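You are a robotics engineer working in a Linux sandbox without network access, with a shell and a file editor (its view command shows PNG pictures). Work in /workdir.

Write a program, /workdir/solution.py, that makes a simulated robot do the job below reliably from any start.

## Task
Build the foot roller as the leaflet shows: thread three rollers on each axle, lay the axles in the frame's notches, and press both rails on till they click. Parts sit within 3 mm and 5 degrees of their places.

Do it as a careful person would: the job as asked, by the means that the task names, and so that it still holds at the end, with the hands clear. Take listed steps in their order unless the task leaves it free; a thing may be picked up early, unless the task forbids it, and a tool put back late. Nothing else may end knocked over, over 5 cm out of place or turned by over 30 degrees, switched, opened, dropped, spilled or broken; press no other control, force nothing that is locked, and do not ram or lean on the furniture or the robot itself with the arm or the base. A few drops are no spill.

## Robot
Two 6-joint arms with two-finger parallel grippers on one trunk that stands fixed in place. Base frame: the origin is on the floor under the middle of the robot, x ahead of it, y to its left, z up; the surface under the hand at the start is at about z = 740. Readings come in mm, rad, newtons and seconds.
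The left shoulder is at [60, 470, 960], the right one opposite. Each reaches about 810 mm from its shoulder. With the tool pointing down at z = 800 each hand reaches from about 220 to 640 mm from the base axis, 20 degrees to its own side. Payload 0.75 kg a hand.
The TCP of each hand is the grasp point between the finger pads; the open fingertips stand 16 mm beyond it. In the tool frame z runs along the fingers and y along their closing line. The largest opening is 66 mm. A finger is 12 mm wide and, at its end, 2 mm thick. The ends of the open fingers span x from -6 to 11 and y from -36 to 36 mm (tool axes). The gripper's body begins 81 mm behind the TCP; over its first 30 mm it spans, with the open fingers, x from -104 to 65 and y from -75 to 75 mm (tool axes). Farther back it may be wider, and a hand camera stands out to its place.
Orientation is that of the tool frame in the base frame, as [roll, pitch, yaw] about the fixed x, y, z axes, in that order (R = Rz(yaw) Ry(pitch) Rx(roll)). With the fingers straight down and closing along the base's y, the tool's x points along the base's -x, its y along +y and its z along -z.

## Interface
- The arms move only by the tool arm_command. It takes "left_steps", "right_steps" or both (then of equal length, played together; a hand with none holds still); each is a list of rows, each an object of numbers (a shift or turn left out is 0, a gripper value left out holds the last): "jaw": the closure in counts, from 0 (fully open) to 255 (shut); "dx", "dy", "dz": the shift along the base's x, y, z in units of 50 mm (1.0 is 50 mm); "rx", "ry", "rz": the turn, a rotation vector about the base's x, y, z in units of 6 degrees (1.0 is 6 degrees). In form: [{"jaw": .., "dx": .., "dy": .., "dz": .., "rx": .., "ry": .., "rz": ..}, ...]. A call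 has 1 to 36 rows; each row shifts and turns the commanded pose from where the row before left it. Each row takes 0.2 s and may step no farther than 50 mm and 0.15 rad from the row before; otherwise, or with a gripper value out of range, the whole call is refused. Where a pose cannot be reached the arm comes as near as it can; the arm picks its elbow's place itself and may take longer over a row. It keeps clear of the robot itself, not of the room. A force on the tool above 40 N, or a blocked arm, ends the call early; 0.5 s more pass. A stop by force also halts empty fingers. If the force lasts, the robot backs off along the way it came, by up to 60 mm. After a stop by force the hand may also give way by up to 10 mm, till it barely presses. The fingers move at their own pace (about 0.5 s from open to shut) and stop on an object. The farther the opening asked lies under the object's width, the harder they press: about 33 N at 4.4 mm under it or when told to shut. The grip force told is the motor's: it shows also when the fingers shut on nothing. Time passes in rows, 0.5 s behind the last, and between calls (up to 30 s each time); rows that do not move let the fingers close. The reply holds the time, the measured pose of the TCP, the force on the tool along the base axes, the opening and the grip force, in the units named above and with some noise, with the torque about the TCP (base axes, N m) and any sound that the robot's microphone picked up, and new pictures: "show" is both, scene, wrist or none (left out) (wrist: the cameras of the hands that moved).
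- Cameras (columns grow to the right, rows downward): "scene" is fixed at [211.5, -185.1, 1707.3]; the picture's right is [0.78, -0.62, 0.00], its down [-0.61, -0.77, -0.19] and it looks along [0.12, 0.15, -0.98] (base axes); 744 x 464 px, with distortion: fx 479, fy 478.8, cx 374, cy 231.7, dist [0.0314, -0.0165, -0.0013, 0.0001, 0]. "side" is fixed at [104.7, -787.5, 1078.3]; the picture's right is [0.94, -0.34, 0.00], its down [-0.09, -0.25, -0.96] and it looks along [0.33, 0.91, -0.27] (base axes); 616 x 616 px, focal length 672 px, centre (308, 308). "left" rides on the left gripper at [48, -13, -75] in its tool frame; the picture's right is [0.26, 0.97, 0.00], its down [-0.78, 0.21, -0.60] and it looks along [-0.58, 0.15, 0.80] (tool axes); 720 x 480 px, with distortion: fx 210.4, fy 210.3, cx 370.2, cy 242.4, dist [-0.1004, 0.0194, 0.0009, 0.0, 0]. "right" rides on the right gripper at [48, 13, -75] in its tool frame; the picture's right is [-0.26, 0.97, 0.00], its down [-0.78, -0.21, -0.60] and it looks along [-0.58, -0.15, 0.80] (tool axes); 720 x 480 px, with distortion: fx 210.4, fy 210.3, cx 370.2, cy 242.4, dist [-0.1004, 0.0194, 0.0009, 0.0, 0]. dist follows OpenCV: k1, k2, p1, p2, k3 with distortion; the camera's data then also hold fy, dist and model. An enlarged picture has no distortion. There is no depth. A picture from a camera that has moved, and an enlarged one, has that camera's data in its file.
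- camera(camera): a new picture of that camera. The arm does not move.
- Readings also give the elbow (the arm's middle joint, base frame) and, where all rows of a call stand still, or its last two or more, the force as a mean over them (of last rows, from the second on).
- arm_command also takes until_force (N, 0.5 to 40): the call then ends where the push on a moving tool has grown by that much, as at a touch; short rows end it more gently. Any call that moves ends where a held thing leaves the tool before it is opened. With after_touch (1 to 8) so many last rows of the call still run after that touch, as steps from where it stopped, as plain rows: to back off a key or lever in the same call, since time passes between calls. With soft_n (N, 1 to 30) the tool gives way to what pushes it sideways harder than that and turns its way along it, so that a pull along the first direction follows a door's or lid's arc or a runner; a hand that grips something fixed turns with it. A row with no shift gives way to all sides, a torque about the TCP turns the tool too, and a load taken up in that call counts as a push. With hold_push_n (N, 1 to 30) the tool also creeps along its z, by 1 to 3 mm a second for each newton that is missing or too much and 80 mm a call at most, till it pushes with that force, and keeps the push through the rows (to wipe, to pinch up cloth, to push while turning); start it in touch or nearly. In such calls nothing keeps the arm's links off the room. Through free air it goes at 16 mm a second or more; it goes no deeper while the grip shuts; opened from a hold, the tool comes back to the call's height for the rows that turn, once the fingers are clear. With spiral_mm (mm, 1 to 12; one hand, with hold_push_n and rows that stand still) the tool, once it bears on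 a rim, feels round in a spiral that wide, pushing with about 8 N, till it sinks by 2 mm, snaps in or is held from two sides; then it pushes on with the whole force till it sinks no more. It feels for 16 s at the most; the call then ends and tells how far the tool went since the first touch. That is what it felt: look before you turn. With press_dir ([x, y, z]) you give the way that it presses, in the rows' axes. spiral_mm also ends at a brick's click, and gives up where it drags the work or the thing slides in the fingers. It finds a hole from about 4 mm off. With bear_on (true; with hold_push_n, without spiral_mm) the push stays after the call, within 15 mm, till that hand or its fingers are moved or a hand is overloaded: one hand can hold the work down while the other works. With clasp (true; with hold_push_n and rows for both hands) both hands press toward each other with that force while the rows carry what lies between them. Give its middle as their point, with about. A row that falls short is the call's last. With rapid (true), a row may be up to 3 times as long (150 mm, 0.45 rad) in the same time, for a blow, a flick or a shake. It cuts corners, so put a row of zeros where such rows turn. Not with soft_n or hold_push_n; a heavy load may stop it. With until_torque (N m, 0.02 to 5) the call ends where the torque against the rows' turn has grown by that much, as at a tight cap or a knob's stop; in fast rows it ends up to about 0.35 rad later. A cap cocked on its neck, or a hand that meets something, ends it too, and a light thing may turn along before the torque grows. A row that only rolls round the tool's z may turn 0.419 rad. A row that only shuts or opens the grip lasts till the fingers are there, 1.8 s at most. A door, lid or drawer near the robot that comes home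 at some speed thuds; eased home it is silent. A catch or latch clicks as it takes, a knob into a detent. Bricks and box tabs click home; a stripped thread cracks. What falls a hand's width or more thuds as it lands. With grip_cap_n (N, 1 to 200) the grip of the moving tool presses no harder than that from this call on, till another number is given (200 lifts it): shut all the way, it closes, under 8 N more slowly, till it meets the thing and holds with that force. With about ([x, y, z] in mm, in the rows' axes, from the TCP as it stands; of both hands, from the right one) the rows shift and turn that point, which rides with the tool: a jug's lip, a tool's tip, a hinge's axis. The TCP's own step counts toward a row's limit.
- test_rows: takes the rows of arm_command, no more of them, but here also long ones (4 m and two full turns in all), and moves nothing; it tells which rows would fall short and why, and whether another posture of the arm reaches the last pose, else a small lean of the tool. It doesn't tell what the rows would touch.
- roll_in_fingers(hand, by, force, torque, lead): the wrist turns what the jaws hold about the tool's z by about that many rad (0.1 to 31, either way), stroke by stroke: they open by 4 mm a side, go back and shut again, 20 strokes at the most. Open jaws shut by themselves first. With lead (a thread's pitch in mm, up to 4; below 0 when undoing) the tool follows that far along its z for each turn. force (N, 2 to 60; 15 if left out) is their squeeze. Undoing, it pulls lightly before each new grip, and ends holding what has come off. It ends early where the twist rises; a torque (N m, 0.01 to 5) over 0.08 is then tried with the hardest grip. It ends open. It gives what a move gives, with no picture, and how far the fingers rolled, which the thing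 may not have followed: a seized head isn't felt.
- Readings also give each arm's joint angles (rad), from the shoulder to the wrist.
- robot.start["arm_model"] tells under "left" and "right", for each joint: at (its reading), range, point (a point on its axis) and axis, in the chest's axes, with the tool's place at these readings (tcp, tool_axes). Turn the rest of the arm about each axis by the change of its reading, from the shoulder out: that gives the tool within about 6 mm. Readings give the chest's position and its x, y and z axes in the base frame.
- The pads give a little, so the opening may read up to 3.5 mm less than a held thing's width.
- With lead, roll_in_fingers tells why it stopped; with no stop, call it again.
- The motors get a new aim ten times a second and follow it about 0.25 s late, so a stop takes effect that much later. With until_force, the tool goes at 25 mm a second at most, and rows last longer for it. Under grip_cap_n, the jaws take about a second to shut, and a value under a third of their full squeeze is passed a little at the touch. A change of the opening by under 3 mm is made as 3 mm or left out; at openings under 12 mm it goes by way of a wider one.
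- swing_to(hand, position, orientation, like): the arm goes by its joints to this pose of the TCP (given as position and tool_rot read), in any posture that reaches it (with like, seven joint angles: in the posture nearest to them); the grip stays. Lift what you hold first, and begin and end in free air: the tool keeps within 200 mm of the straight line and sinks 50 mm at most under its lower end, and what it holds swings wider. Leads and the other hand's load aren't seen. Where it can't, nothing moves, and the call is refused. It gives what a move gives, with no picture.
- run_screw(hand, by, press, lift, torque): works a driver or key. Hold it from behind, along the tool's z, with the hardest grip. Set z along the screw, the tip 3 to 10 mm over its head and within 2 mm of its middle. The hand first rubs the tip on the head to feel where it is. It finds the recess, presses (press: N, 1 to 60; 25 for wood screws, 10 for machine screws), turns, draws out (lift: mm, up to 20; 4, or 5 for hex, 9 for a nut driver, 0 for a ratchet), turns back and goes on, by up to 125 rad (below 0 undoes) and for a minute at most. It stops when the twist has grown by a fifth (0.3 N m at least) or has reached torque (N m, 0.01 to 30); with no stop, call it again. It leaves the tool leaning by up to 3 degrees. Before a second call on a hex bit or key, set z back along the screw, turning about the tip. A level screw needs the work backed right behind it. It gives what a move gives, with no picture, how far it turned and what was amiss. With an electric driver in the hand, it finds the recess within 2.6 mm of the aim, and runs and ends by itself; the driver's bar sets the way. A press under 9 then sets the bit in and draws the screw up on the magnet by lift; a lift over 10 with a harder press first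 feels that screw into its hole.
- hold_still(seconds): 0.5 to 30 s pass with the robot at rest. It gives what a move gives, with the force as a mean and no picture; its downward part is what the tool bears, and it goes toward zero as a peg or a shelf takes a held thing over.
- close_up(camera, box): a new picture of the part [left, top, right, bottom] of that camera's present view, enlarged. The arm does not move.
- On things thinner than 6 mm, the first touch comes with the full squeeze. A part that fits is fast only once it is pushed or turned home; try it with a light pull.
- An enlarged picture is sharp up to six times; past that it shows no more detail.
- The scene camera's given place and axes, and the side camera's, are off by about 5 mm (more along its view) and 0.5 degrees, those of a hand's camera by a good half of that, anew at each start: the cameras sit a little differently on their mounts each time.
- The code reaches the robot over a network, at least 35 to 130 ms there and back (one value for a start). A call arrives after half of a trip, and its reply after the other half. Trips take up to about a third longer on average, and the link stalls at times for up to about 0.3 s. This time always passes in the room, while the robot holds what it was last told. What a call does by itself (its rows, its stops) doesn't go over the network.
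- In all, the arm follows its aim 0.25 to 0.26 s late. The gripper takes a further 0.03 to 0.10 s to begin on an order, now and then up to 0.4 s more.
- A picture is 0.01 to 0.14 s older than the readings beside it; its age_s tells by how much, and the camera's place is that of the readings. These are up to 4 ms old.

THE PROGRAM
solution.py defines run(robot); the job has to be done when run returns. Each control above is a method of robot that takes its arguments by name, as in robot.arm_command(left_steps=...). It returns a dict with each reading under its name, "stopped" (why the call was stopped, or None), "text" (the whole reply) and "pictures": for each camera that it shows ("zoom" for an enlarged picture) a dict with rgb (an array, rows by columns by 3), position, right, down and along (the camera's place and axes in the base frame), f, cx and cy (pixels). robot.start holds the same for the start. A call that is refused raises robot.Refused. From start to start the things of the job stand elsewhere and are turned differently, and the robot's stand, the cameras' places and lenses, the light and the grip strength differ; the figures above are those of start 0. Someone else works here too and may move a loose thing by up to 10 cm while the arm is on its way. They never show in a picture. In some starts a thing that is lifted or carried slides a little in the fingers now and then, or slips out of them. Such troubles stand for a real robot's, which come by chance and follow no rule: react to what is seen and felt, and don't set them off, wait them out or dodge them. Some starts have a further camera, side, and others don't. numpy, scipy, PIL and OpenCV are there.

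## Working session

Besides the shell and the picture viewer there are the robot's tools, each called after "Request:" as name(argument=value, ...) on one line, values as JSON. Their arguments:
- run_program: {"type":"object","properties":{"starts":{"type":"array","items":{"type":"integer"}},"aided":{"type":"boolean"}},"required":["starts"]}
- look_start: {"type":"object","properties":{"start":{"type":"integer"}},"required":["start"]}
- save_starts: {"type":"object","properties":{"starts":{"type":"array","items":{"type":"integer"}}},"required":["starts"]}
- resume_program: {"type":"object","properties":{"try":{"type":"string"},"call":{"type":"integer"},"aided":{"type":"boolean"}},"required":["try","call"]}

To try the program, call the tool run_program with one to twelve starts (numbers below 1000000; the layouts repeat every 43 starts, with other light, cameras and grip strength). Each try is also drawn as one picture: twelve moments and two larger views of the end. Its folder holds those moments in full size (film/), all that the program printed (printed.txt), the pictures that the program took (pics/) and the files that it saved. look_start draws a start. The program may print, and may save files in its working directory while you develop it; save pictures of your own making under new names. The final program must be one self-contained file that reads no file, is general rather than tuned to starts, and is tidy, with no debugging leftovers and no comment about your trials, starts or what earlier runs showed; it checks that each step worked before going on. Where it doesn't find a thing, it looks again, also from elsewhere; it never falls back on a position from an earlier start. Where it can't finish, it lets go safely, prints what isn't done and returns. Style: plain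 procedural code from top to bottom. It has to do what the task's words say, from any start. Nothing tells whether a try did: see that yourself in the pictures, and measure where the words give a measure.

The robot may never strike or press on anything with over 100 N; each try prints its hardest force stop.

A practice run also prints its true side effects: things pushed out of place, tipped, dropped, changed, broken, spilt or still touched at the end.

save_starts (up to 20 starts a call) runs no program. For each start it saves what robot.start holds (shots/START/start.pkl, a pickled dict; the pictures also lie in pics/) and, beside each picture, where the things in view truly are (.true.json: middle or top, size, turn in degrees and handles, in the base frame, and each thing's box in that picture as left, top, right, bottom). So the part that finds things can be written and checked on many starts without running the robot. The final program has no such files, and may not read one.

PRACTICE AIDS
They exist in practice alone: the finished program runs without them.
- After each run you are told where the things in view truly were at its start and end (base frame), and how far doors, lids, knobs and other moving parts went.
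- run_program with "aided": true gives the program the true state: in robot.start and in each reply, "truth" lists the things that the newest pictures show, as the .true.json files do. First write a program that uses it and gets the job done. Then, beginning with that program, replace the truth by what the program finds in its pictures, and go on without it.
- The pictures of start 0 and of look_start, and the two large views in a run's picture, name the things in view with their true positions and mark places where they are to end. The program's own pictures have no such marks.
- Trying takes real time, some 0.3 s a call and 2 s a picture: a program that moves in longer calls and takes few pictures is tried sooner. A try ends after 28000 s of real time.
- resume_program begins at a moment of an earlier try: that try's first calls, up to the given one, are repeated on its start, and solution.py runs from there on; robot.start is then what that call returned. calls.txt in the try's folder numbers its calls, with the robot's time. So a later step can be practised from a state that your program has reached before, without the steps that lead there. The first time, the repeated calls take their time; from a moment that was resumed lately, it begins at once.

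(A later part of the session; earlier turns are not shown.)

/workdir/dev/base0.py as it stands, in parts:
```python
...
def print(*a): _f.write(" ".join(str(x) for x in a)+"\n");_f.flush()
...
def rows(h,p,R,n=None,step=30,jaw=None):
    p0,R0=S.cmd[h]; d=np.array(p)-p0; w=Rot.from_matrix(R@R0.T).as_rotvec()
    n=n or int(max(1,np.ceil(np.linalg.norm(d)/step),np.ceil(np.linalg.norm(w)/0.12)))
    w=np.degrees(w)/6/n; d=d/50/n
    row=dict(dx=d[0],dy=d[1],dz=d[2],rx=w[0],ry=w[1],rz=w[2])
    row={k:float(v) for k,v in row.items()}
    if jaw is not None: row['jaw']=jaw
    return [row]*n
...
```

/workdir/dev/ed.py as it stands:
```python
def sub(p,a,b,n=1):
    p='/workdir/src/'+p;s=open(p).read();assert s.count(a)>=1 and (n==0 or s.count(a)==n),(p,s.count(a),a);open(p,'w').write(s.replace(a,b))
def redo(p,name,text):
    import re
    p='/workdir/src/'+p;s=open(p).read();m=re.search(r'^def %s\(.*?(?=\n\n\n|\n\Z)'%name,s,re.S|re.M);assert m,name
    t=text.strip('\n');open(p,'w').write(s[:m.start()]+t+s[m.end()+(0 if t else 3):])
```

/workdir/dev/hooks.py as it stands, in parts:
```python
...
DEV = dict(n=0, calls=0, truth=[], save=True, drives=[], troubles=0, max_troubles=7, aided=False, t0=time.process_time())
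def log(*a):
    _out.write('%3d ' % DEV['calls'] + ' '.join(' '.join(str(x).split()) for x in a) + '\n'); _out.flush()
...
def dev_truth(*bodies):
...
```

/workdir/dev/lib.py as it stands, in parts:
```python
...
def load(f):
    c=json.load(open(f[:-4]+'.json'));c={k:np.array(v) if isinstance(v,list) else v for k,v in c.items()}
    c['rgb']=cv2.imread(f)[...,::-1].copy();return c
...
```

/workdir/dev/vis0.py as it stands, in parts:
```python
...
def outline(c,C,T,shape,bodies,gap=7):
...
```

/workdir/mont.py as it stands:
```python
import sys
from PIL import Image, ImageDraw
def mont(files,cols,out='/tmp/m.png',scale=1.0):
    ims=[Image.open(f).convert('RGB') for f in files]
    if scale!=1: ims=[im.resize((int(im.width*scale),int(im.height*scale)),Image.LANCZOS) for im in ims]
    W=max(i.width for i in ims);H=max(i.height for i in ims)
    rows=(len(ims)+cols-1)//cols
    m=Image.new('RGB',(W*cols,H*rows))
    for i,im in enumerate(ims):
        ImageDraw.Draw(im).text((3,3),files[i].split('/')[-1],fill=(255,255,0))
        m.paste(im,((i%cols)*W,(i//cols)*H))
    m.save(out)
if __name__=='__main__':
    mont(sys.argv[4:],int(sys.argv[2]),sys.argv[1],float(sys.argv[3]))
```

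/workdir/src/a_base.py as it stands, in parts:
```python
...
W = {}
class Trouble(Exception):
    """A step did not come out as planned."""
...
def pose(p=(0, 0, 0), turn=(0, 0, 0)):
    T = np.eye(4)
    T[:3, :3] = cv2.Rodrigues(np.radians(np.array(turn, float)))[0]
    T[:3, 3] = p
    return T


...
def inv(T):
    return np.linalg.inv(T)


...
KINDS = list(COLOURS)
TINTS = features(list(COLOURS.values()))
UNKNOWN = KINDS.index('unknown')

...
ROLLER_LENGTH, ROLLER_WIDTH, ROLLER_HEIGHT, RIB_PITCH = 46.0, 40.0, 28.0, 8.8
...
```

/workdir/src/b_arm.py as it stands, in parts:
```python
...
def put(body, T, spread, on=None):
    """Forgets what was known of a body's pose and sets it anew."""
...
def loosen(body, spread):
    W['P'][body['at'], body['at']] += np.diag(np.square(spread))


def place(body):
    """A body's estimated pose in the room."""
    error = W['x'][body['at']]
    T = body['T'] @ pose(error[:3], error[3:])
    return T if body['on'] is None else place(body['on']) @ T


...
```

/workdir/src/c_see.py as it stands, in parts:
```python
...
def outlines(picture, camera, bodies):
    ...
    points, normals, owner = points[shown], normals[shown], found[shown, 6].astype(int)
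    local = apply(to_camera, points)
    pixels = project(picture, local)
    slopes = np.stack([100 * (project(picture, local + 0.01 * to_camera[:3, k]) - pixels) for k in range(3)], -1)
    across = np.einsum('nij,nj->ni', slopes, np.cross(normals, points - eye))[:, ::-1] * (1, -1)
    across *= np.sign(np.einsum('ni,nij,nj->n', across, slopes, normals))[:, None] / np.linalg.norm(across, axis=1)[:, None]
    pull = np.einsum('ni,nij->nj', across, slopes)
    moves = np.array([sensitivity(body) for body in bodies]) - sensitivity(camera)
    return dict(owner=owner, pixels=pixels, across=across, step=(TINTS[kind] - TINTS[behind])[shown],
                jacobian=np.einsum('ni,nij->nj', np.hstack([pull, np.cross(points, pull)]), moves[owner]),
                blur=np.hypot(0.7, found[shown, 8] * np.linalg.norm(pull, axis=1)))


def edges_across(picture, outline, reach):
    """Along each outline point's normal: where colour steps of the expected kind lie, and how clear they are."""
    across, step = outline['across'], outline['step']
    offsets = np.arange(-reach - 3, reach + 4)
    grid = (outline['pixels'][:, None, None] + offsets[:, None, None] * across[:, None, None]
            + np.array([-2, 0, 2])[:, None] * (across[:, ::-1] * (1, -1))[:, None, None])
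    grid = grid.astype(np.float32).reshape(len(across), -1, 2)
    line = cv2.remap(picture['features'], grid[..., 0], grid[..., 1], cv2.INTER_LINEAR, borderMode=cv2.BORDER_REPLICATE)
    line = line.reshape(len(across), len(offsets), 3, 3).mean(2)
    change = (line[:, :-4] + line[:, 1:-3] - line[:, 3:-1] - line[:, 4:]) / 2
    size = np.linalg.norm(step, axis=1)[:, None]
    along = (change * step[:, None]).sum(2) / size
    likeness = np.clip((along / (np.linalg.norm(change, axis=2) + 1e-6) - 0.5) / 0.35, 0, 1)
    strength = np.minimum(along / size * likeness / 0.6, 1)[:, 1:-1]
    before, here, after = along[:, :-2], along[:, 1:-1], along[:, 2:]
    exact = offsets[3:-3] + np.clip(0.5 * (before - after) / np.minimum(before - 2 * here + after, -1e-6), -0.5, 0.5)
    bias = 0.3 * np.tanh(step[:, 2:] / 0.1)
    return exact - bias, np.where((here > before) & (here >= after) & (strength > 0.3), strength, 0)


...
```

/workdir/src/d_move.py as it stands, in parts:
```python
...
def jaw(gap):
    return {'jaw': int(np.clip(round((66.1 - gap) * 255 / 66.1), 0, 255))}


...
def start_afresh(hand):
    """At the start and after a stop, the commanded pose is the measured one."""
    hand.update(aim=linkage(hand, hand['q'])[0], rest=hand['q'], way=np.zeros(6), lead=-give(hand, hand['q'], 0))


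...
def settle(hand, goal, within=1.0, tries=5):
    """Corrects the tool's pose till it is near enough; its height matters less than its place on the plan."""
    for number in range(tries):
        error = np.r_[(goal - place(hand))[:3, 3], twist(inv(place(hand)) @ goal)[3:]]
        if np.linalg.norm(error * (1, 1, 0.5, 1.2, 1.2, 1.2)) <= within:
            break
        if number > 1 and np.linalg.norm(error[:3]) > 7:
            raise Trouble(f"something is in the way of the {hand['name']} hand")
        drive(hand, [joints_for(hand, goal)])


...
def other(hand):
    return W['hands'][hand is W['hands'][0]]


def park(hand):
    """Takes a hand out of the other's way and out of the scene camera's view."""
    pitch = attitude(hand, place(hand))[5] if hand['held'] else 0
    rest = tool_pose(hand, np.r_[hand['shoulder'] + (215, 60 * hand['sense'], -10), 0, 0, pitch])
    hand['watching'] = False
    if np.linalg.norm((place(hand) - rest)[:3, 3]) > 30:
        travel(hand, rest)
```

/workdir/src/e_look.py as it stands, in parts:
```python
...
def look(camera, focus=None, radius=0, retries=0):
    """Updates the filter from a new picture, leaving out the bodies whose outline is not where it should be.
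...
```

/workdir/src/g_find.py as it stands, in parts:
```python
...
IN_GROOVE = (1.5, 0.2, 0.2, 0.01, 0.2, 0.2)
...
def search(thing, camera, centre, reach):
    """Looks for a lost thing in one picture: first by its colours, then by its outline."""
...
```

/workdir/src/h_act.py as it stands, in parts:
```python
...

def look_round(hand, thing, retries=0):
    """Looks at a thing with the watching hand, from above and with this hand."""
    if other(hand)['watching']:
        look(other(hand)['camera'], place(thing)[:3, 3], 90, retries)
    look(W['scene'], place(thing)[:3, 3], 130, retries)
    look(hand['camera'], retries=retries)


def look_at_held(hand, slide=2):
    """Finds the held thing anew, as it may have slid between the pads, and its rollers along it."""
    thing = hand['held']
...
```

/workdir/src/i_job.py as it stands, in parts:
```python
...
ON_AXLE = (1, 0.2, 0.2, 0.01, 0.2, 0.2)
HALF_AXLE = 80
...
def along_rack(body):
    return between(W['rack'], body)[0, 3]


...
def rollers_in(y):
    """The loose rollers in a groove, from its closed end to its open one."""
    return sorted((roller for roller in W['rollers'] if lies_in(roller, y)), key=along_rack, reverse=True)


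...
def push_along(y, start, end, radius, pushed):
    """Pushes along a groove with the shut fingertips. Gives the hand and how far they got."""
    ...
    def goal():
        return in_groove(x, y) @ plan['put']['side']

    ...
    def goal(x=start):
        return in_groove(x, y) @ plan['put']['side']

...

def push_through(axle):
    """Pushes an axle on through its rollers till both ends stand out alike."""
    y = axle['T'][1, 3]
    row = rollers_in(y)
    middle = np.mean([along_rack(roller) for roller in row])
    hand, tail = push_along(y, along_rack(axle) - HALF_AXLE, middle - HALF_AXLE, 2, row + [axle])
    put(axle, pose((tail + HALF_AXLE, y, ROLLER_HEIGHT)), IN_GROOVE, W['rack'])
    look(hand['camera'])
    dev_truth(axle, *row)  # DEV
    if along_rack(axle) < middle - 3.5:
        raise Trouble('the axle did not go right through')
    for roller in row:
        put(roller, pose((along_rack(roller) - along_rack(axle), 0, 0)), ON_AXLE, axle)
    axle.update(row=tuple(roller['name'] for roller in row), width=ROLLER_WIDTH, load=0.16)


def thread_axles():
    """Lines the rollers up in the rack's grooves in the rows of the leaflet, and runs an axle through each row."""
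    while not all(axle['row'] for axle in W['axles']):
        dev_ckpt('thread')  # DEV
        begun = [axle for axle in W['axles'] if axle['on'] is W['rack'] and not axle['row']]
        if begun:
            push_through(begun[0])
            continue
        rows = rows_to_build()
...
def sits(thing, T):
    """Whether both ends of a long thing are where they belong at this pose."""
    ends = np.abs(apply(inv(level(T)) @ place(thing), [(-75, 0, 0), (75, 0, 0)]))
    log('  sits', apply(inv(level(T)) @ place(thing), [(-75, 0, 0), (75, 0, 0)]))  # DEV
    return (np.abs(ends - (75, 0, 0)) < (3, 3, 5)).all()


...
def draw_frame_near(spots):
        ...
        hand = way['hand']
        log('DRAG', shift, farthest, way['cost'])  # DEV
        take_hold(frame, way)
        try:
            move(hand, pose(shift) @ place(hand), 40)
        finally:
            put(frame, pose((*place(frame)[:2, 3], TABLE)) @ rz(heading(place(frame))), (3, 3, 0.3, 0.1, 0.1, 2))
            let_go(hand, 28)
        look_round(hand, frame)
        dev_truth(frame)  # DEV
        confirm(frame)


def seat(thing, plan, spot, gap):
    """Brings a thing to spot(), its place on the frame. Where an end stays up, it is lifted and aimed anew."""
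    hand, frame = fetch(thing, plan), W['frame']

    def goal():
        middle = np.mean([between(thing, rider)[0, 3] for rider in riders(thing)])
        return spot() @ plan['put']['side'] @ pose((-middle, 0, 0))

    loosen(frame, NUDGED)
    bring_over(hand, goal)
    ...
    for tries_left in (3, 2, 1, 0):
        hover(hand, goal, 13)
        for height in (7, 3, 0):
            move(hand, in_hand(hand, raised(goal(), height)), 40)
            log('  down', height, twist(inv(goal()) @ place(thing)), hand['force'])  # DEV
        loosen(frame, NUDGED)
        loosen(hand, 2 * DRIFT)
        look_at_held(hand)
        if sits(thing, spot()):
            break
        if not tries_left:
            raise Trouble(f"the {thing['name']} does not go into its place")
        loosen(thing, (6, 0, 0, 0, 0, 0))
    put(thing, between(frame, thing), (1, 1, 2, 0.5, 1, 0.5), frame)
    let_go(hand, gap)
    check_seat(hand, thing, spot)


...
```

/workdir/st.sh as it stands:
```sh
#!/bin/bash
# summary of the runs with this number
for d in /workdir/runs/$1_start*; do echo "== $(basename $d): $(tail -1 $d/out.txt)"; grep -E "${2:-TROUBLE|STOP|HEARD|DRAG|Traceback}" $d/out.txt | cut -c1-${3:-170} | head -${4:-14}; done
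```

View /workdir/runs/030_start65/film.png

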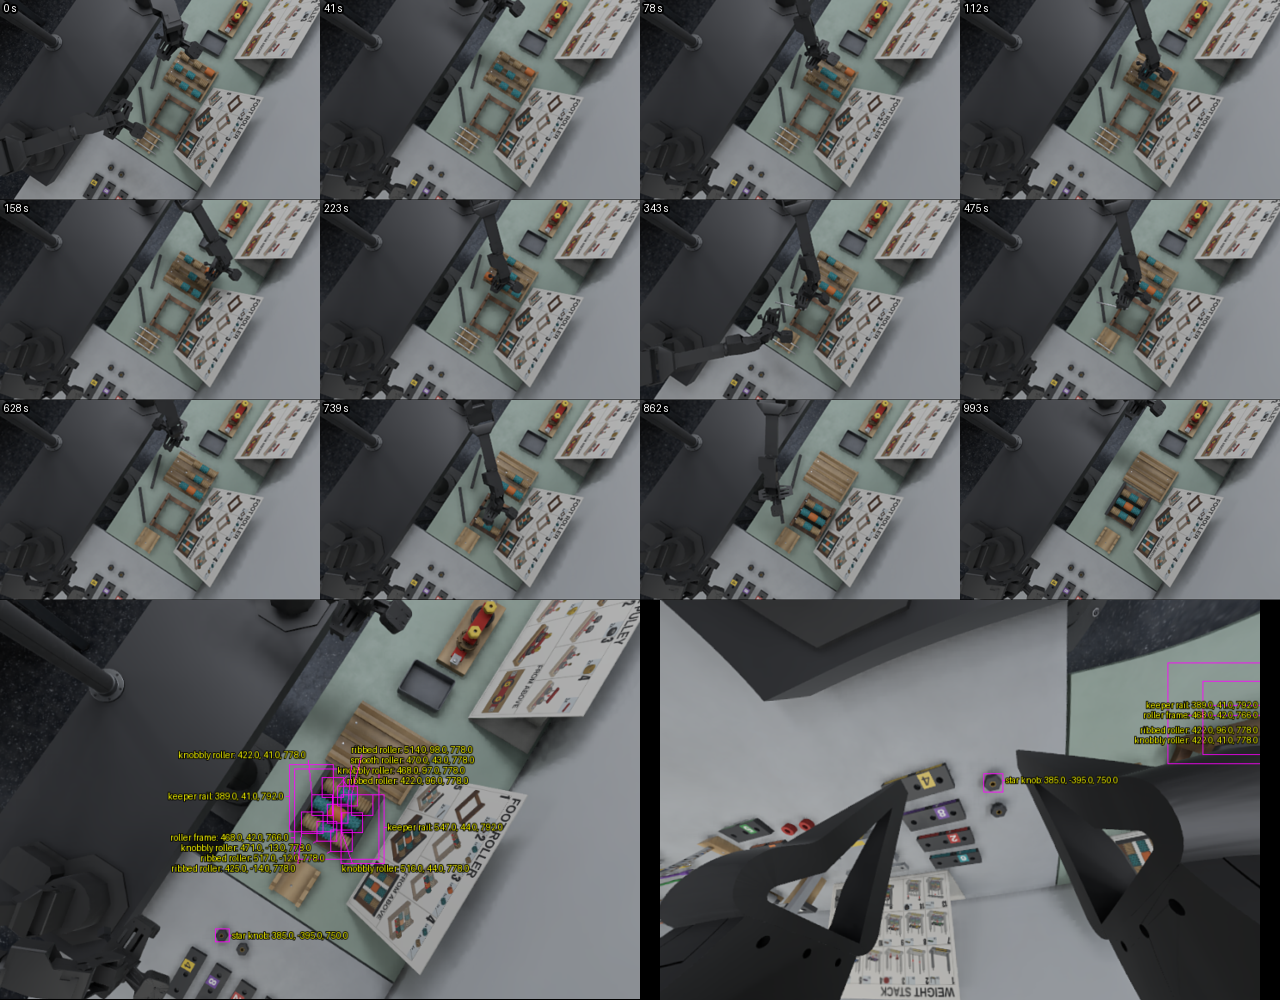

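```bash
cd /workdir && cat > dev/q4.py <<'E'
import re,sys,glob,numpy as np
np.set_printoptions(precision=1,suppress=True,linewidth=200)
for d in sys.argv[1:]:
    L=open(d+'/out.txt').read().split('\n');out=[]
    for i,l in enumerate(L):
        if 'TRUE frame' in l and sum('TRUE axle' in x for x in L[i-4:i]) and sum('TRUE' in x for x in L[i-4:i])==4 and 'sits' in L[i+1]:
            g=lambda x:(np.array(eval(re.search(r'\[[^]]*\]',x).group())),np.array(re.search(r'est-true \[([^]]*)\]',x).group(1).split(),float),float(re.search(r'hd (\S+)',x).group(1)))
            try:
                f,fe,hd=g(l);u=np.array([-np.sin(np.radians(hd)),np.cos(np.radians(hd)),0])
                P=[g(x) for x in L[i-4:i]]
            except Exception: continue
            t=[(p-f)@u for p,e,h in P];e=[(p+e-f-fe)@u for p,e,h in P]
            s=np.sign(u@[1,-.3,0]) 
            out.append('ax %+.1f(%+.1f) ro %+.1f(%+.1f) sp %.0f'%(s*t[3],s*e[3],s*np.mean(t[:3]),s*np.mean(e[:3]),np.ptp(t[:3])))
    print(d[-7:],' | '.join(out))
E
python3 dev/q4.py runs/029* runs/030*; ./st.sh 030 'TROUBLE|STOP|Traceback' 140
```

```text
start10 ax -1.3(-0.4) ro +1.0(+0.9) sp 93 | ax -1.0(-0.7) ro -1.0(-0.9) sp 92 | ax +1.3(+1.8) ro -0.7(-0.0) sp 92
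start19 ax -1.5(-0.6) ro +1.2(+1.4) sp 93 | ax +0.0(+0.6) ro -1.3(-1.0) sp 93 | ax +0.6(+1.1) ro -0.1(+0.1) sp 93
start23 ax +0.4(-0.1) ro -1.2(-1.1) sp 93 | ax -0.0(+0.5) ro -1.0(-0.9) sp 94 | ax +0.5(+0.6) ro +0.5(-0.0) sp 92
_start3 ax -1.7(-0.4) ro +0.6(+0.4) sp 94 | ax -1.0(-0.6) ro -0.3(-0.7) sp 93 | ax -0.2(+0.1) ro +0.1(-0.1) sp 93
_start5 ax +2.2(+2.2) ro +0.2(+0.5) sp 92 | ax +2.0(+1.8) ro +1.0(+0.5) sp 92 | ax +1.9(+1.8) ro +1.5(+0.5) sp 93
_start9 ax +0.3(-0.4) ro -1.3(-1.2) sp 93 | ax +1.0(+0.6) ro +0.0(+0.1) sp 92 | ax +0.7(+1.0) ro -1.3(-0.7) sp 92
start55 ax +2.8(+0.7) ro +0.9(-0.7) sp 93 | ax +1.1(-0.3) ro +0.1(-0.9) sp 93 | ax +0.2(+0.3) ro -0.8(-1.2) sp 93
start58 ax +0.9(-0.7) ro -1.0(-1.2) sp 92 | ax +1.2(+0.5) ro -0.3(-0.5) sp 93 | ax +2.1(+2.1) ro +1.0(+0.8) sp 92
start65 ax +0.4(+1.0) ro +1.0(+1.2) sp 93 | ax +2.0(+0.5) ro +0.3(+0.6) sp 94 | ax +1.5(+1.9) ro -0.1(+0.0) sp 93
start68 ax -2.1(-0.9) ro -0.4(-0.3) sp 93 | ax -0.0(+0.5) ro +0.0(-0.4) sp 92 | ax +2.1(+1.4) ro +0.1(-0.5) sp 92
start75 ax -0.6(-1.4) ro -0.9(-1.7) sp 93 | ax +3.0(+2.2) ro +1.7(+1.6) sp 93 | ax +1.4(+2.3) ro +0.8(+0.8) sp 92
start78 ax +0.2(+0.3) ro -0.8(-1.1) sp 93 | ax -0.0(+0.8) ro +0.0(-0.3) sp 93 | ax +0.7(+0.6) ro -0.3(-0.9) sp 93
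start80 ax +2.5(-0.3) ro -0.5(-1.3) sp 95 | ax -1.0(-0.9) ro +0.0(-0.6) sp 92 | ax +1.5(+1.7) ro +1.5(+0.8) sp 92
start84 ax -1.4(-1.1) ro -1.8(-1.8) sp 92 | ax -1.0(-1.2) ro -1.0(-1.3) sp 92 | ax +1.5(+1.8) ro +0.5(+1.3) sp 92
== 030_start55: 709 END cpu 68
104 TROUBLE the ribbed is no longer where it was | confirm < close_up_row < move_roller < thread_axles
== 030_start58: 766 END cpu 76
 83 STOP stopped in row 4 (left hand): the held thing left the tool; the commanded pose is now the measured one
 84 TROUBLE the knobbly slipped out of the fingers | command < drive < move < travel < bring_over < move_roller < thread_axles
== 030_start65: 720 END cpu 66
== 030_start68: 850 END cpu 82
204 STOP stopped in row 6 (left hand): the held thing left the tool; the commanded pose is now the measured one
205 TROUBLE the knobbly slipped out of the fingers | command < drive < move < fetch < move_roller < thread_axles
343 STOP stopped in row 5 (right hand): the held thing left the tool; the commanded pose is now the measured one
344 TROUBLE the axle slipped out of the fingers | command < drive < move < fetch < skewer < thread_axles
624 STOP stopped in row 6 (left hand): the held thing left the tool; the commanded pose is now the measured one
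625 TROUBLE the axle slipped out of the fingers | command < drive < move < fetch < seat < lay_axles
699 TROUBLE something is in the way of the left hand | settle < hover < seat < lay_axles
740 TROUBLE the rail is no longer where it was | confirm < grasp < take_hold < fetch < seat < fit_rails
== 030_start75: 708 END cpu 68
416 TROUBLE the axle missed a bore | skewer < thread_axles
== 030_start78: 702 END cpu 66
451 TROUBLE the frame is no longer where it was | confirm < grasp < take_hold < draw_frame_near < lay_axles
== 030_start80: 751 END cpu 73
== 030_start84: 738 END cpu 73
310 STOP stopped in row 5 (right hand): the held thing left the tool; the commanded pose is now the measured one
311 TROUBLE the axle slipped out of the fingers | command < drive < move < fetch < skewer < thread_axles
563 STOP stopped in row 7 (left hand): the held thing left the tool; the commanded pose is now the measured one
564 TROUBLE the axle slipped out of the fingers | command < drive < move < fetch < seat < lay_axles
```

```bash
cd /workdir && cat > dev/q5.py <<'E'
import re,sys,glob,numpy as np
np.set_printoptions(precision=1,suppress=True,linewidth=200)
for d in sys.argv[1:]:
    L=open(d+'/out.txt').read().split('\n');out=[]
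    for i,l in enumerate(L):
        if ' push ' in l and 'look' in L[i+1] and 'TRUE axle' in L[i+2]:
            g=lambda x:(np.array(eval(re.search(r'\[[^]]*\]',x).group())),np.array(re.search(r'est-true \[([^]]*)\]',x).group(1).split(),float))
            try: P=[g(x) for x in L[i+2:i+6]]
            except Exception: continue
            t=np.array([p[0] for p,e in P]);e=np.array([e[0] for p,e in P])
            pu=[re.search(r'\[ *(\S+)',x).group(1) for x in L[i-2:i+1]]
            out.append('%+.1f(%+.1f) p %s e%s'%(t[0]-t[1:].mean(),(t+e)[0]-(t+e)[1:].mean(),pu[-1],np.round(e-e[1:].mean(),0).astype(int)))
    print(d[-3:],' | '.join(out))
E
python3 dev/q5.py runs/029* runs/030*; d=runs/030_start65; grep -A2 " push " $d/out.txt | grep -B1 "TRUE axle" | grep look | cut -c1-200; grep -B3 "TRUE frame" $d/out.txt | grep -c look;  awk '$1>=545 && $1<=600' $d/out.txt | grep "look.*scene" | cut -c1-60 | tail -3
```

```text
t10 +0.0(-0.3) p -0.6 e[ 0 -1  0  0] | +1.0(+1.1) p 0.6 e[0 0 0 0] | +4.0(+1.0) p 0.9 e[-3  0 -1  0]
t19 +1.0(+0.4) p 0.3 e[-1 -1  1  0] | +1.0(-0.2) p -0.4 e[-1  0  0  0] | +2.0(+1.1) p 1. e[-1  0  0  0]
t23 +2.0(+0.5) p 1. e[-1  0  0  0] | +1.0(+0.3) p -0.2 e[-1  0  0  0] | +1.0(+0.9) p 0.7 e[0 0 0 0]
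rt3 +0.0(-0.9) p -0.7 e[-1  0  0  0] | +0.0(-0.4) p -0.7 e[0 0 0 0] | +1.0(+0.6) p -0.2 e[0 0 0 1]
rt5 +1.0(+0.7) p 0.4 e[0 0 0 0] | +1.0(+0.6) p 0.3 e[0 0 0 0] | +1.0(+1.2) p 0.2 e[0 1 0 0]
rt9 +0.0(+0.1) p 0. e[0 0 0 0] | +2.0(+0.1) p 0.1 e[-2  0  0  0] | +1.0(+0.3) p 0. e[-1  1 -1  0]
t55 +2.0(+0.1) p -0.5 e[-2  0  0  0] | +1.0(-0.2) p -0.5 e[-1  0  0  0] | +2.0(+0.7) p 0.4 e[-1  0 -1  0]
t58 -1.0(-1.1) p -0.8 e[0 0 0 0] | +1.0(+1.2) p 0.3 e[0 0 0 0] | +1.0(-0.2) p -0.4 e[-1  1 -1  0]
t65 +2.0(-0.4) p -0. e[-2  0  0  0] | +2.0(+1.6) p 0.5 e[0 0 0 0] | -1.0(-0.2) p -0.9 e[1 1 0 0]
t68 +1.0(+0.4) p 0.4 e[-1 -1  0  0] | +2.0(+0.7) p 0.4 e[-1  0  0  0] | +2.0(+0.2) p 0.2 e[-2  0  0  0]
t75 +0.0(+0.0) p -0. e[0 0 0 0] | +1.0(+1.3) p 0.3 e[0 0 0 0] | +0.0(+0.1) p -0.5 e[0 0 0 0]
t78 +0.0(+0.1) p 0. e[ 0 -1  0  0] | +1.0(+1.5) p 0.3 e[1 0 0 0] | +1.0(+0.6) p 0.2 e[ 0  0 -1  0]
t80 +0.0(-0.5) p -0.6 e[0 0 0 0] | +0.0(+0.4) p 0.1 e[0 0 0 0] | +3.0(+1.0) p 1. e[-2  0  0  0]
t84 +0.0(-0.4) p -0.2 e[ 0 -1  0  0] | +1.0(+0.7) p 0.2 e[ 0  0 -1  0] | +0.0(+0.7) p -0.1 e[ 1  1 -1  0]
285 look 74 left f210 *fin:34/37 *fin:33/37 rac:53/53 fra:36/38 sta:1/1 kno:7/7 kno:14/14 smo:11/11 kno:12/12 kno:26/26 rib:3/3 rib:7/10 rib:4/4 axl:4/4
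368 look 92 left f210 *fin:32/36 *fin:35/37 rac:37/37 fra:27/27 kno:6/6 kno:10/10 smo:3/3 kno:22/22 kno:12/12 rib:6/6 rib:0/1 rib:17/20 rib:5/5 axl:4/6 axl:5/5
453 look 110 left f210 *fin:36/36 *fin:37/37 rac:67/68 fra:40/40 rai:16/16 rai:21/22 kno:6/6 smo:13/13 kno:12/12 kno:11/11 rib:9/9 rib:10/10 axl:7/7 axl:1/4 axl:3/3
11
576 look 154 scene f1673 *fin:4/6 rac:29/29 fra:66/75 rai:12
587 look 157 scene f1702 *fin:7/7 rac:30/30 fra:66/75 rai:11
592 look 160 scene f1702 *fin:7/7 rac:23/23 fra:65/74 sta:0/
```

```bash
cd /workdir && d=runs/030_start75; awk '$1>=395 && $1<=445' $d/out.txt | grep -v look | cut -c1-150 | head -44; d=runs/030_start68; awk '$1>=680 && $1<=745' $d/out.txt | grep -v -E "look|TRUE (ribb|knob|smoo)" | cut -c1-150 | head -40
```

```text
398 grasp left axle miss [-0.4 0.5 -1. ] gap 6.6
405 post [287.3 1.4 934.4 65.6 0. -38. ] 4.1
409 TRUE axle [425.0, 325.0, 823.0] 43.0 101 est-true [-2.7 4. 1.6] hd 178.9 pitch 2.8
413 TRUE axle [424.0, 324.0, 764.0] 53.0 98 est-true [-2.6 4. 1.7] hd -179.8 pitch 0.8
414 over 0 [-0.4 0.3 0.3 0.2 0.2 0.1]
415 x -97 [11. 2. -5.9 -0.5 -1.4 -0.4] [-19.3 5. 4.5]
416 TROUBLE the axle missed a bore | skewer < thread_axles
416 CKPT trouble cpu 43
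420 search knobbly scene 165 0.90/0.75@[50. 70. 28. 0.] 0.88/0.75@[49. 70. 28. 0.] 0.84/0.75@[49. 70. 28. 0.] 0.83/0.75@[50. 70. 28. 0.]
421 search ribbed scene 165 0.87/0.85@[ 1. 70. 28. 0.]
422 search ribbed scene 165 0.85/0.48@[98. 70. 28. 0.]
422 CKPT thread cpu 44
422 PLAN axle cost 0.9 take left[292. 414. 955. -1. 0. -13.] off 28 put left[354. 329. 777. 0. -0. -12.] off 28
424 post [287.3 1.6 934.4 65.6 0. -38. ] 4.1
428 TRUE axle [420.0, 325.0, 821.0] 66.0 97 est-true [ 1.5 4. -1.3] hd -179.6 pitch 4.2
434 TRUE axle [421.0, 324.0, 768.0] 81.0 92 est-true [ 1.9 4.6 -0.4] hd -179.4 pitch 2.1
435 TRUE axle [421.0, 324.0, 768.0] 81.0 92 est-true [ 3. 4.7 -0.7] hd -179.3 pitch 2.3
437 over 0 [ 0.1 -0.3 -0.9 -0.2 0. 0.1]
438 x -96 [ 1. 1. -1.8 -0.2 -0. 0.1] [-7.5 4.1 3.4]
439 x -81 [ 0.4 -0.7 0.2 0.2 0. -0.3] [-6.7 3.5 4.6]
440 x -66 [ 0.7 0.9 -0.9 0.2 -0.1 0.2] [-7.4 4.7 3.4]
441 x -51 [ 0.3 0.4 -0.3 0.1 -0.3 0.1] [-7.8 4.3 2.8]
442 x -36 [ 0.1 0.6 -0.2 -0.2 -0.1 0.1] [-4.6 1.9 4.4]
443 x -20 [-0.2 0.8 0.3 0.3 0.1 -0.2] [-9. 4.1 3. ]
444 x -5 [-0.3 0.7 -0.1 0.1 0.2 -0.2] [-9.3 3.5 3.4]
683 TRUE axle [481.0, -53.0, 834.0] -93.0 90 est-true [ 0.7 0.4 -0.6] hd -3.0 pitch 0.1
687 TRUE axle [480.0, -49.0, 809.0] -93.0 90 est-true [ 1.2 0.4 -0.4] hd -3.0 pitch 0.0
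692 over 30 [ 0.4 -0.7 1.2 -0. 0.1 0.1]
697 TRUE axle [481.0, -51.0, 793.0] -93.0 90 est-true [1.5 0.5 0. ] hd -3.4 pitch 0.0
699 TROUBLE something is in the way of the left hand | settle < hover < seat < lay_axles
699 CKPT trouble cpu 67
702 CKPT lay cpu 67
702 PLAN axle cost 2.2 take left[272. 408. 946. -0. 0. -24.] off 0 put left[404. 32. 787. -3. -24. -24.] off 0
703 post [ 512.5 -274.8 867.2 94.9 0. -38. ] 3.2
707 TRUE axle [482.0, -50.0, 834.0] -93.0 90 est-true [ 0.7 0.8 -0.4] hd -2.8 pitch 0.3
711 TRUE axle [482.0, -50.0, 808.0] -94.0 90 est-true [ 0.8 0.7 -0.2] hd -3.1 pitch 0.4
713 over 30 [ 0.1 0. -0.3 0.1 0.2 0.2]
717 TRUE axle [481.0, -50.0, 794.0] -93.0 90 est-true [1. 0.4 0.1] hd -3.2 pitch 0.1
720 over 13 [ 0. -0.2 0.3 0. 0. 0.1]
721 down 7 [ 0. -3.6 5.4 -0.2 -0.1 -0.1] [ 0.3 -0.8 3.5]
722 down 3 [-0.8 -1.9 3.1 -0.1 0.1 -0.1] [ 1.6 -3. 3.3]
723 down 0 [-0.4 -0.8 1.1 -0.1 0.1 -0.1] [-8.1 10. 3.7]
726 TRUE axle [481.0, -51.0, 781.0] -93.0 90 est-true [ 0.7 1.1 -0.4] hd -3.2 pitch -0.1
726 sits [[ 73.8 -0.3 1.4] [-76.2 0.2 1.3]]
731 TRUE axle [481.0, -50.0, 779.0] -93.0 90 est-true [ 0.8 0.4 -1.3] hd -3.0 pitch 0.2
731 TRUE frame [476.0, -105.0, 766.0] -93.0 0 est-true [1.5 0.3 0.4] hd 87.0 pitch -0.1
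731 sits [[ 73.6 -0.1 -2. ] [-76.4 -0.2 -1.1]]
731 CKPT rail cpu 71
731 PLAN rail cost 1.8 take right[ 339. -122. 761. 76. 0. -0.] off 28 put right[401. -69. 806. 87. 0. 0.] off 28
740 TROUBLE the rail is no longer where it was | confirm < grasp < take_hold < fetch < seat < fit_rails
740 CKPT trouble cpu 72
743 search rail scene 480 0.79/0.94@[300. -92. 740. 78.]
744 CKPT rail cpu 73
744 PLAN rail cost 1.7 take right[ 294. -115. 762. 77. 0. -0.] off -28 put right[ 398. -123. 806. 87. 0. 0.] off -28
```

```bash
cd /workdir && d=runs/030_start75; awk '$1>=405 && $1<=413' $d/out.txt | grep look | sed -E 's/ (rac|fra|sta|rai|kno|smo|rib|axl|\*fin):[0-9]+\/[0-9]+//g' | cut -c1-150; n=$(awk '$1>=405 && $1<=413' $d/out.txt | grep look | awk '{printf "'$d'/look%03d.jpg ",$3}'); python3 mont.py /tmp/m.png 3 0.45 $n
```

```text
407 look 104 right f884 *axl:2/106
408 look 105 scene f1770 *axl:9/63
409 look 106 left f210 *axl:13/28
411 look 107 right f936 *axl:31/110
412 look 108 scene f1853 *axl:20/56
413 look 109 left f210 *axl:13/28
```

View /tmp/m.png

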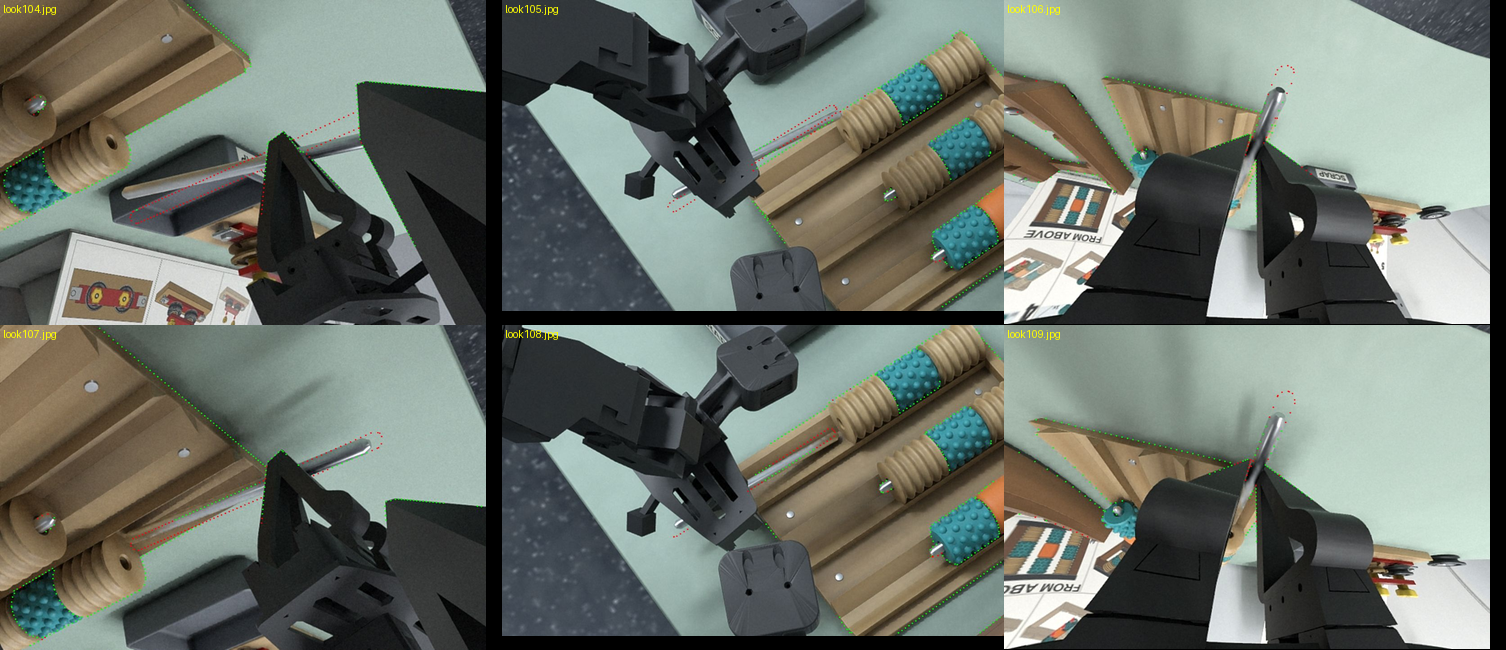

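```bash
cd /workdir && cat > dev/q6.py <<'E'
import pickle,sys,numpy as np
np.set_printoptions(precision=1,suppress=True,linewidth=200)
D=pickle.load(open(sys.argv[1]+'/drives.pkl','rb'))
for d in D:
    if int(sys.argv[2])<=d['n']<=int(sys.argv[3]):
        print(d['n'],d['hand'][0],'want',1e3*(d['path'][-1]-d['q0']),'cmd',1e3*(d['aim']-d['aim0']),'err',1e3*(d['q']-d['path'][-1]) if 'q' in d else '',d.get('force'))
print(np.round(d['q0'],2).tolist())
E
python3 dev/q6.py runs/030_start68 692 699; python3 dev/q6.py runs/029_start10 648 652
```

```text
692 l want [  1.9   1.2 -11.1   1.2   7.3   1.9] cmd [  1.3   0.9 -23.7   5.1  12.4   1.3] err [-1.   0.6 -7.1  4.6  8.6 -2.8] [-11.5  15.2   0.1]
693 l want [  0.9  27.3  12.1  -9.3 -41.2   8.6] cmd [  0.4  27.4  25.9 -12.1 -45.8   7.7] err [ 1.  -3.  -1.   3.2 -0.2 -1.6] [0.2 0.5 2.4]
694 l want [-1.1  3.1  0.8 -3.1  0.3  1.4] cmd [-5.1  2.2  0.5 -2.1 -0.   0.9] err [ -1.1  -1.4   1.    6.4  -5.9 -10.6] [ 1.4 -3.2  2.3]
698 l want [ 2.2 -0.4  1.7 -9.5  3.9 14.5] cmd [ 6.3 -0.4  2.  -7.6  9.4 11.3] err [  1.3   0.9   9.1 -13.8  -4.1  14.5] [-5.2  8.5  1.8]
699 l want [ -1.4  -0.8  -9.3  14.    4.3 -14.8] cmd [ -5.4 -36.9 -22.3  14.    3.1 -14.5] err [  3.3   3.8 -44.   -1.7  30.7   5. ] [-3.3  5.4 -6.2]
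[0.65, 0.82, 0.83, -0.07, 1.29, 0.2]
649 r want [-1.7  4.5 -3.   3.8  2.1  0.5] cmd [ -1.2  37.9 -17.3   2.5   8.    0.5] err [-0.4 -2.4 -0.3  3.3 -2.1  1.9] [-20.8  -9.1  -1. ]
650 r want [ 0.3  2.4  0.4 -3.2  2.2 -2.1] cmd [-0.1  1.7 -0.1 -6.6  1.6 -1.3] err [-0.3 -1.1 -0.6 -1.4 -1.2  1. ] [-22.3  -8.8   0.2]
651 r want [ 0.3  1.1  0.7  1.4  1.2 -1.1] cmd [ 0.   0.8 15.1  5.4  0.9 -0.8] err [0.3 4.3 6.  1.5 5.4 1.3] [6.2 3.1 3. ]
652 r want [-0.3 -4.3 -6.  -1.4 -5.4 -1.4] cmd [  0.2 -37.5 -18.7  -5.3  -9.9  -1. ] err [ -0.1   0.2 -18.4  -2.4  -1.    0.3] [ 4.9  1.8 -5.8]
[0.59, 0.7, 1.13, -0.02, 0.87, 0.07]
```

```bash
cd /workdir && cat > /tmp/e.py <<'E'
exec(open('/workdir/dev/ed.py').read())
redo('h_act.py','look_round','''
def look_round(hand, thing, retries=0):
    """Looks at a thing with the watching hand, from above and with this hand. The views are judged together."""
    views, tallies = [(other(hand)['camera'], 90)] * other(hand)['watching'] + [(W['scene'], 130), (hand['camera'], np.inf)], 0
    for camera, radius in views:
        look(camera, place(thing)[:3, 3], radius, retries)
        tallies += np.array([body['tally'] for body in W['bodies']])
    for body, tally in zip(W['bodies'], tallies):
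        body['tally'] = tally
''')
sub('d_move.py','''    for number in range(tries):
''','''    blocked = 0
    for _ in range(tries):
''')
sub('d_move.py','''        if number > 1 and np.linalg.norm(error[:3]) > 7:
''','''        blocked = blocked + 1 if np.linalg.norm(error[:3]) > 7 else 0
        if blocked > 2:
''')
sub('c_see.py',"step=(TINTS[kind] - TINTS[behind])[shown],","step=(TINTS[kind] - TINTS[behind])[shown],\n                shiny=((kind == STEEL) | (behind == STEEL))[shown],")
sub('c_see.py','''    across, step = outline['across'], outline['step']
''','''    weights = np.where(outline['shiny'][:, None], (1, 1, 0.35), 1)  # steel may look bright or dark
    across, step = outline['across'], outline['step'] * weights
''')
sub('c_see.py',"3, 3).mean(2)\n","3, 3).mean(2) * weights[:, None]\n")
sub('a_base.py',"UNKNOWN = KINDS.index('unknown')","STEEL, UNKNOWN = KINDS.index('steel'), KINDS.index('unknown')")
redo('i_job.py','push_through','''
def push_through(axle):
    """Pushes an axle on through its rollers till both ends stand out alike. It tends to run on a little."""
    y = axle['T'][1, 3]
    row = rollers_in(y)

    def middle():
        return np.mean([along_rack(roller) for roller in row])

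    for short in (1.2, 0.8, 0):
        hand, tail = push_along(y, along_rack(axle) - HALF_AXLE, middle() - HALF_AXLE - short, 2, row + [axle])
        put(axle, pose((tail + HALF_AXLE + 0.7, y, ROLLER_HEIGHT)), IN_GROOVE, W['rack'])
        look(hand['camera'])
        park(hand)
        look(W['scene'], place(axle)[:3, 3], 100)
        dev_truth(axle, *row)  # DEV
        if along_rack(axle) > middle() - 1.5:
            break
    if along_rack(axle) < middle() - 3.5:
        raise Trouble('the axle did not go right through')
    for roller in row:
        put(roller, pose((along_rack(roller) - along_rack(axle), 0, 0)), ON_AXLE, axle)
    axle.update(row=tuple(roller['name'] for roller in row), width=ROLLER_WIDTH, load=0.16)
''')
sub('i_job.py','''        if sits(thing, spot()):
            break
        if not tries_left:
            raise Trouble(f"the {thing['name']} does not go into its place")
        loosen(thing, (6, 0, 0, 0, 0, 0))
''','''        if not sits(thing, spot()):
            if not tries_left:
                raise Trouble(f"the {thing['name']} does not go into its place")
            loosen(thing, (6, 0, 0, 0, 0, 0))
        elif tries_left < 2 or not thing.get('row') or abs((inv(goal()) @ place(thing))[0, 3]) < 1.1:
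            break
''')
sub('i_job.py',"Where an end stays up, it is lifted and aimed anew.","If it stays up or lands off centre, it is aimed anew.")
E
python3 /tmp/e.py; cat > dev/drop.py <<'E'


# ---- fault injection: lets go of the held thing on the way
_fetch, _command = fetch, command
INJ = dict(rng=None, wait=None, p=0.3, left=5)
def fetch(thing, plan):
    if INJ['rng'] is None: INJ['rng'] = np.random.default_rng(int(abs(W['scene']['T'][0, 3]) * 1000))
    r = INJ['rng']; INJ['wait'] = None
    if r.random() < INJ['p'] * (1.5 if thing.get('row') else 0.8) and INJ['left']:
        INJ['wait'] = int(r.integers(4, 8)) if r.random() < 0.45 else int(r.integers(8, 30))
    return _fetch(thing, plan)
def command(hand, rows, **options):
    if hand['held'] and INJ['wait'] is not None and not other(hand)['held']:
        if INJ['wait'] < len(rows):
            k = INJ['wait']; INJ['wait'] = None; INJ['left'] -= 1
            log('INJECT', hand['held']['name'], hand['held'].get('row'))
            W['robot'].arm_command(**{hand['name'] + '_steps': rows[:k] + [dict(rows[k], **jaw(hand['held']['width'] + 8)), {}]})
            try: _command(hand, [jaw(0), {}, {}])
            finally: start_afresh(hand); log('   at', place(hand)[:3, 3])
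            raise Trouble('still held')
        INJ['wait'] -= len(rows)
    return _command(hand, rows, **options)
DEV['max_troubles'] = 14
E
python3 build.py dev/drop.py; grep -n "in_picture(lens, local)" -A4 src/e_look.py | head -8
```

```text
1740 lines
9:    if local is not None and in_picture(lens, local):
10-        size = np.array(lens['rgb'].shape[1::-1])
11-        half = size * max(radius * lens['f'] / np.linalg.norm(local) / size[1], 1 / 12)
12-        if half[1] < 0.45 * size[1]:
13-            centre = np.clip(project(lens, local), half, size - half)
```

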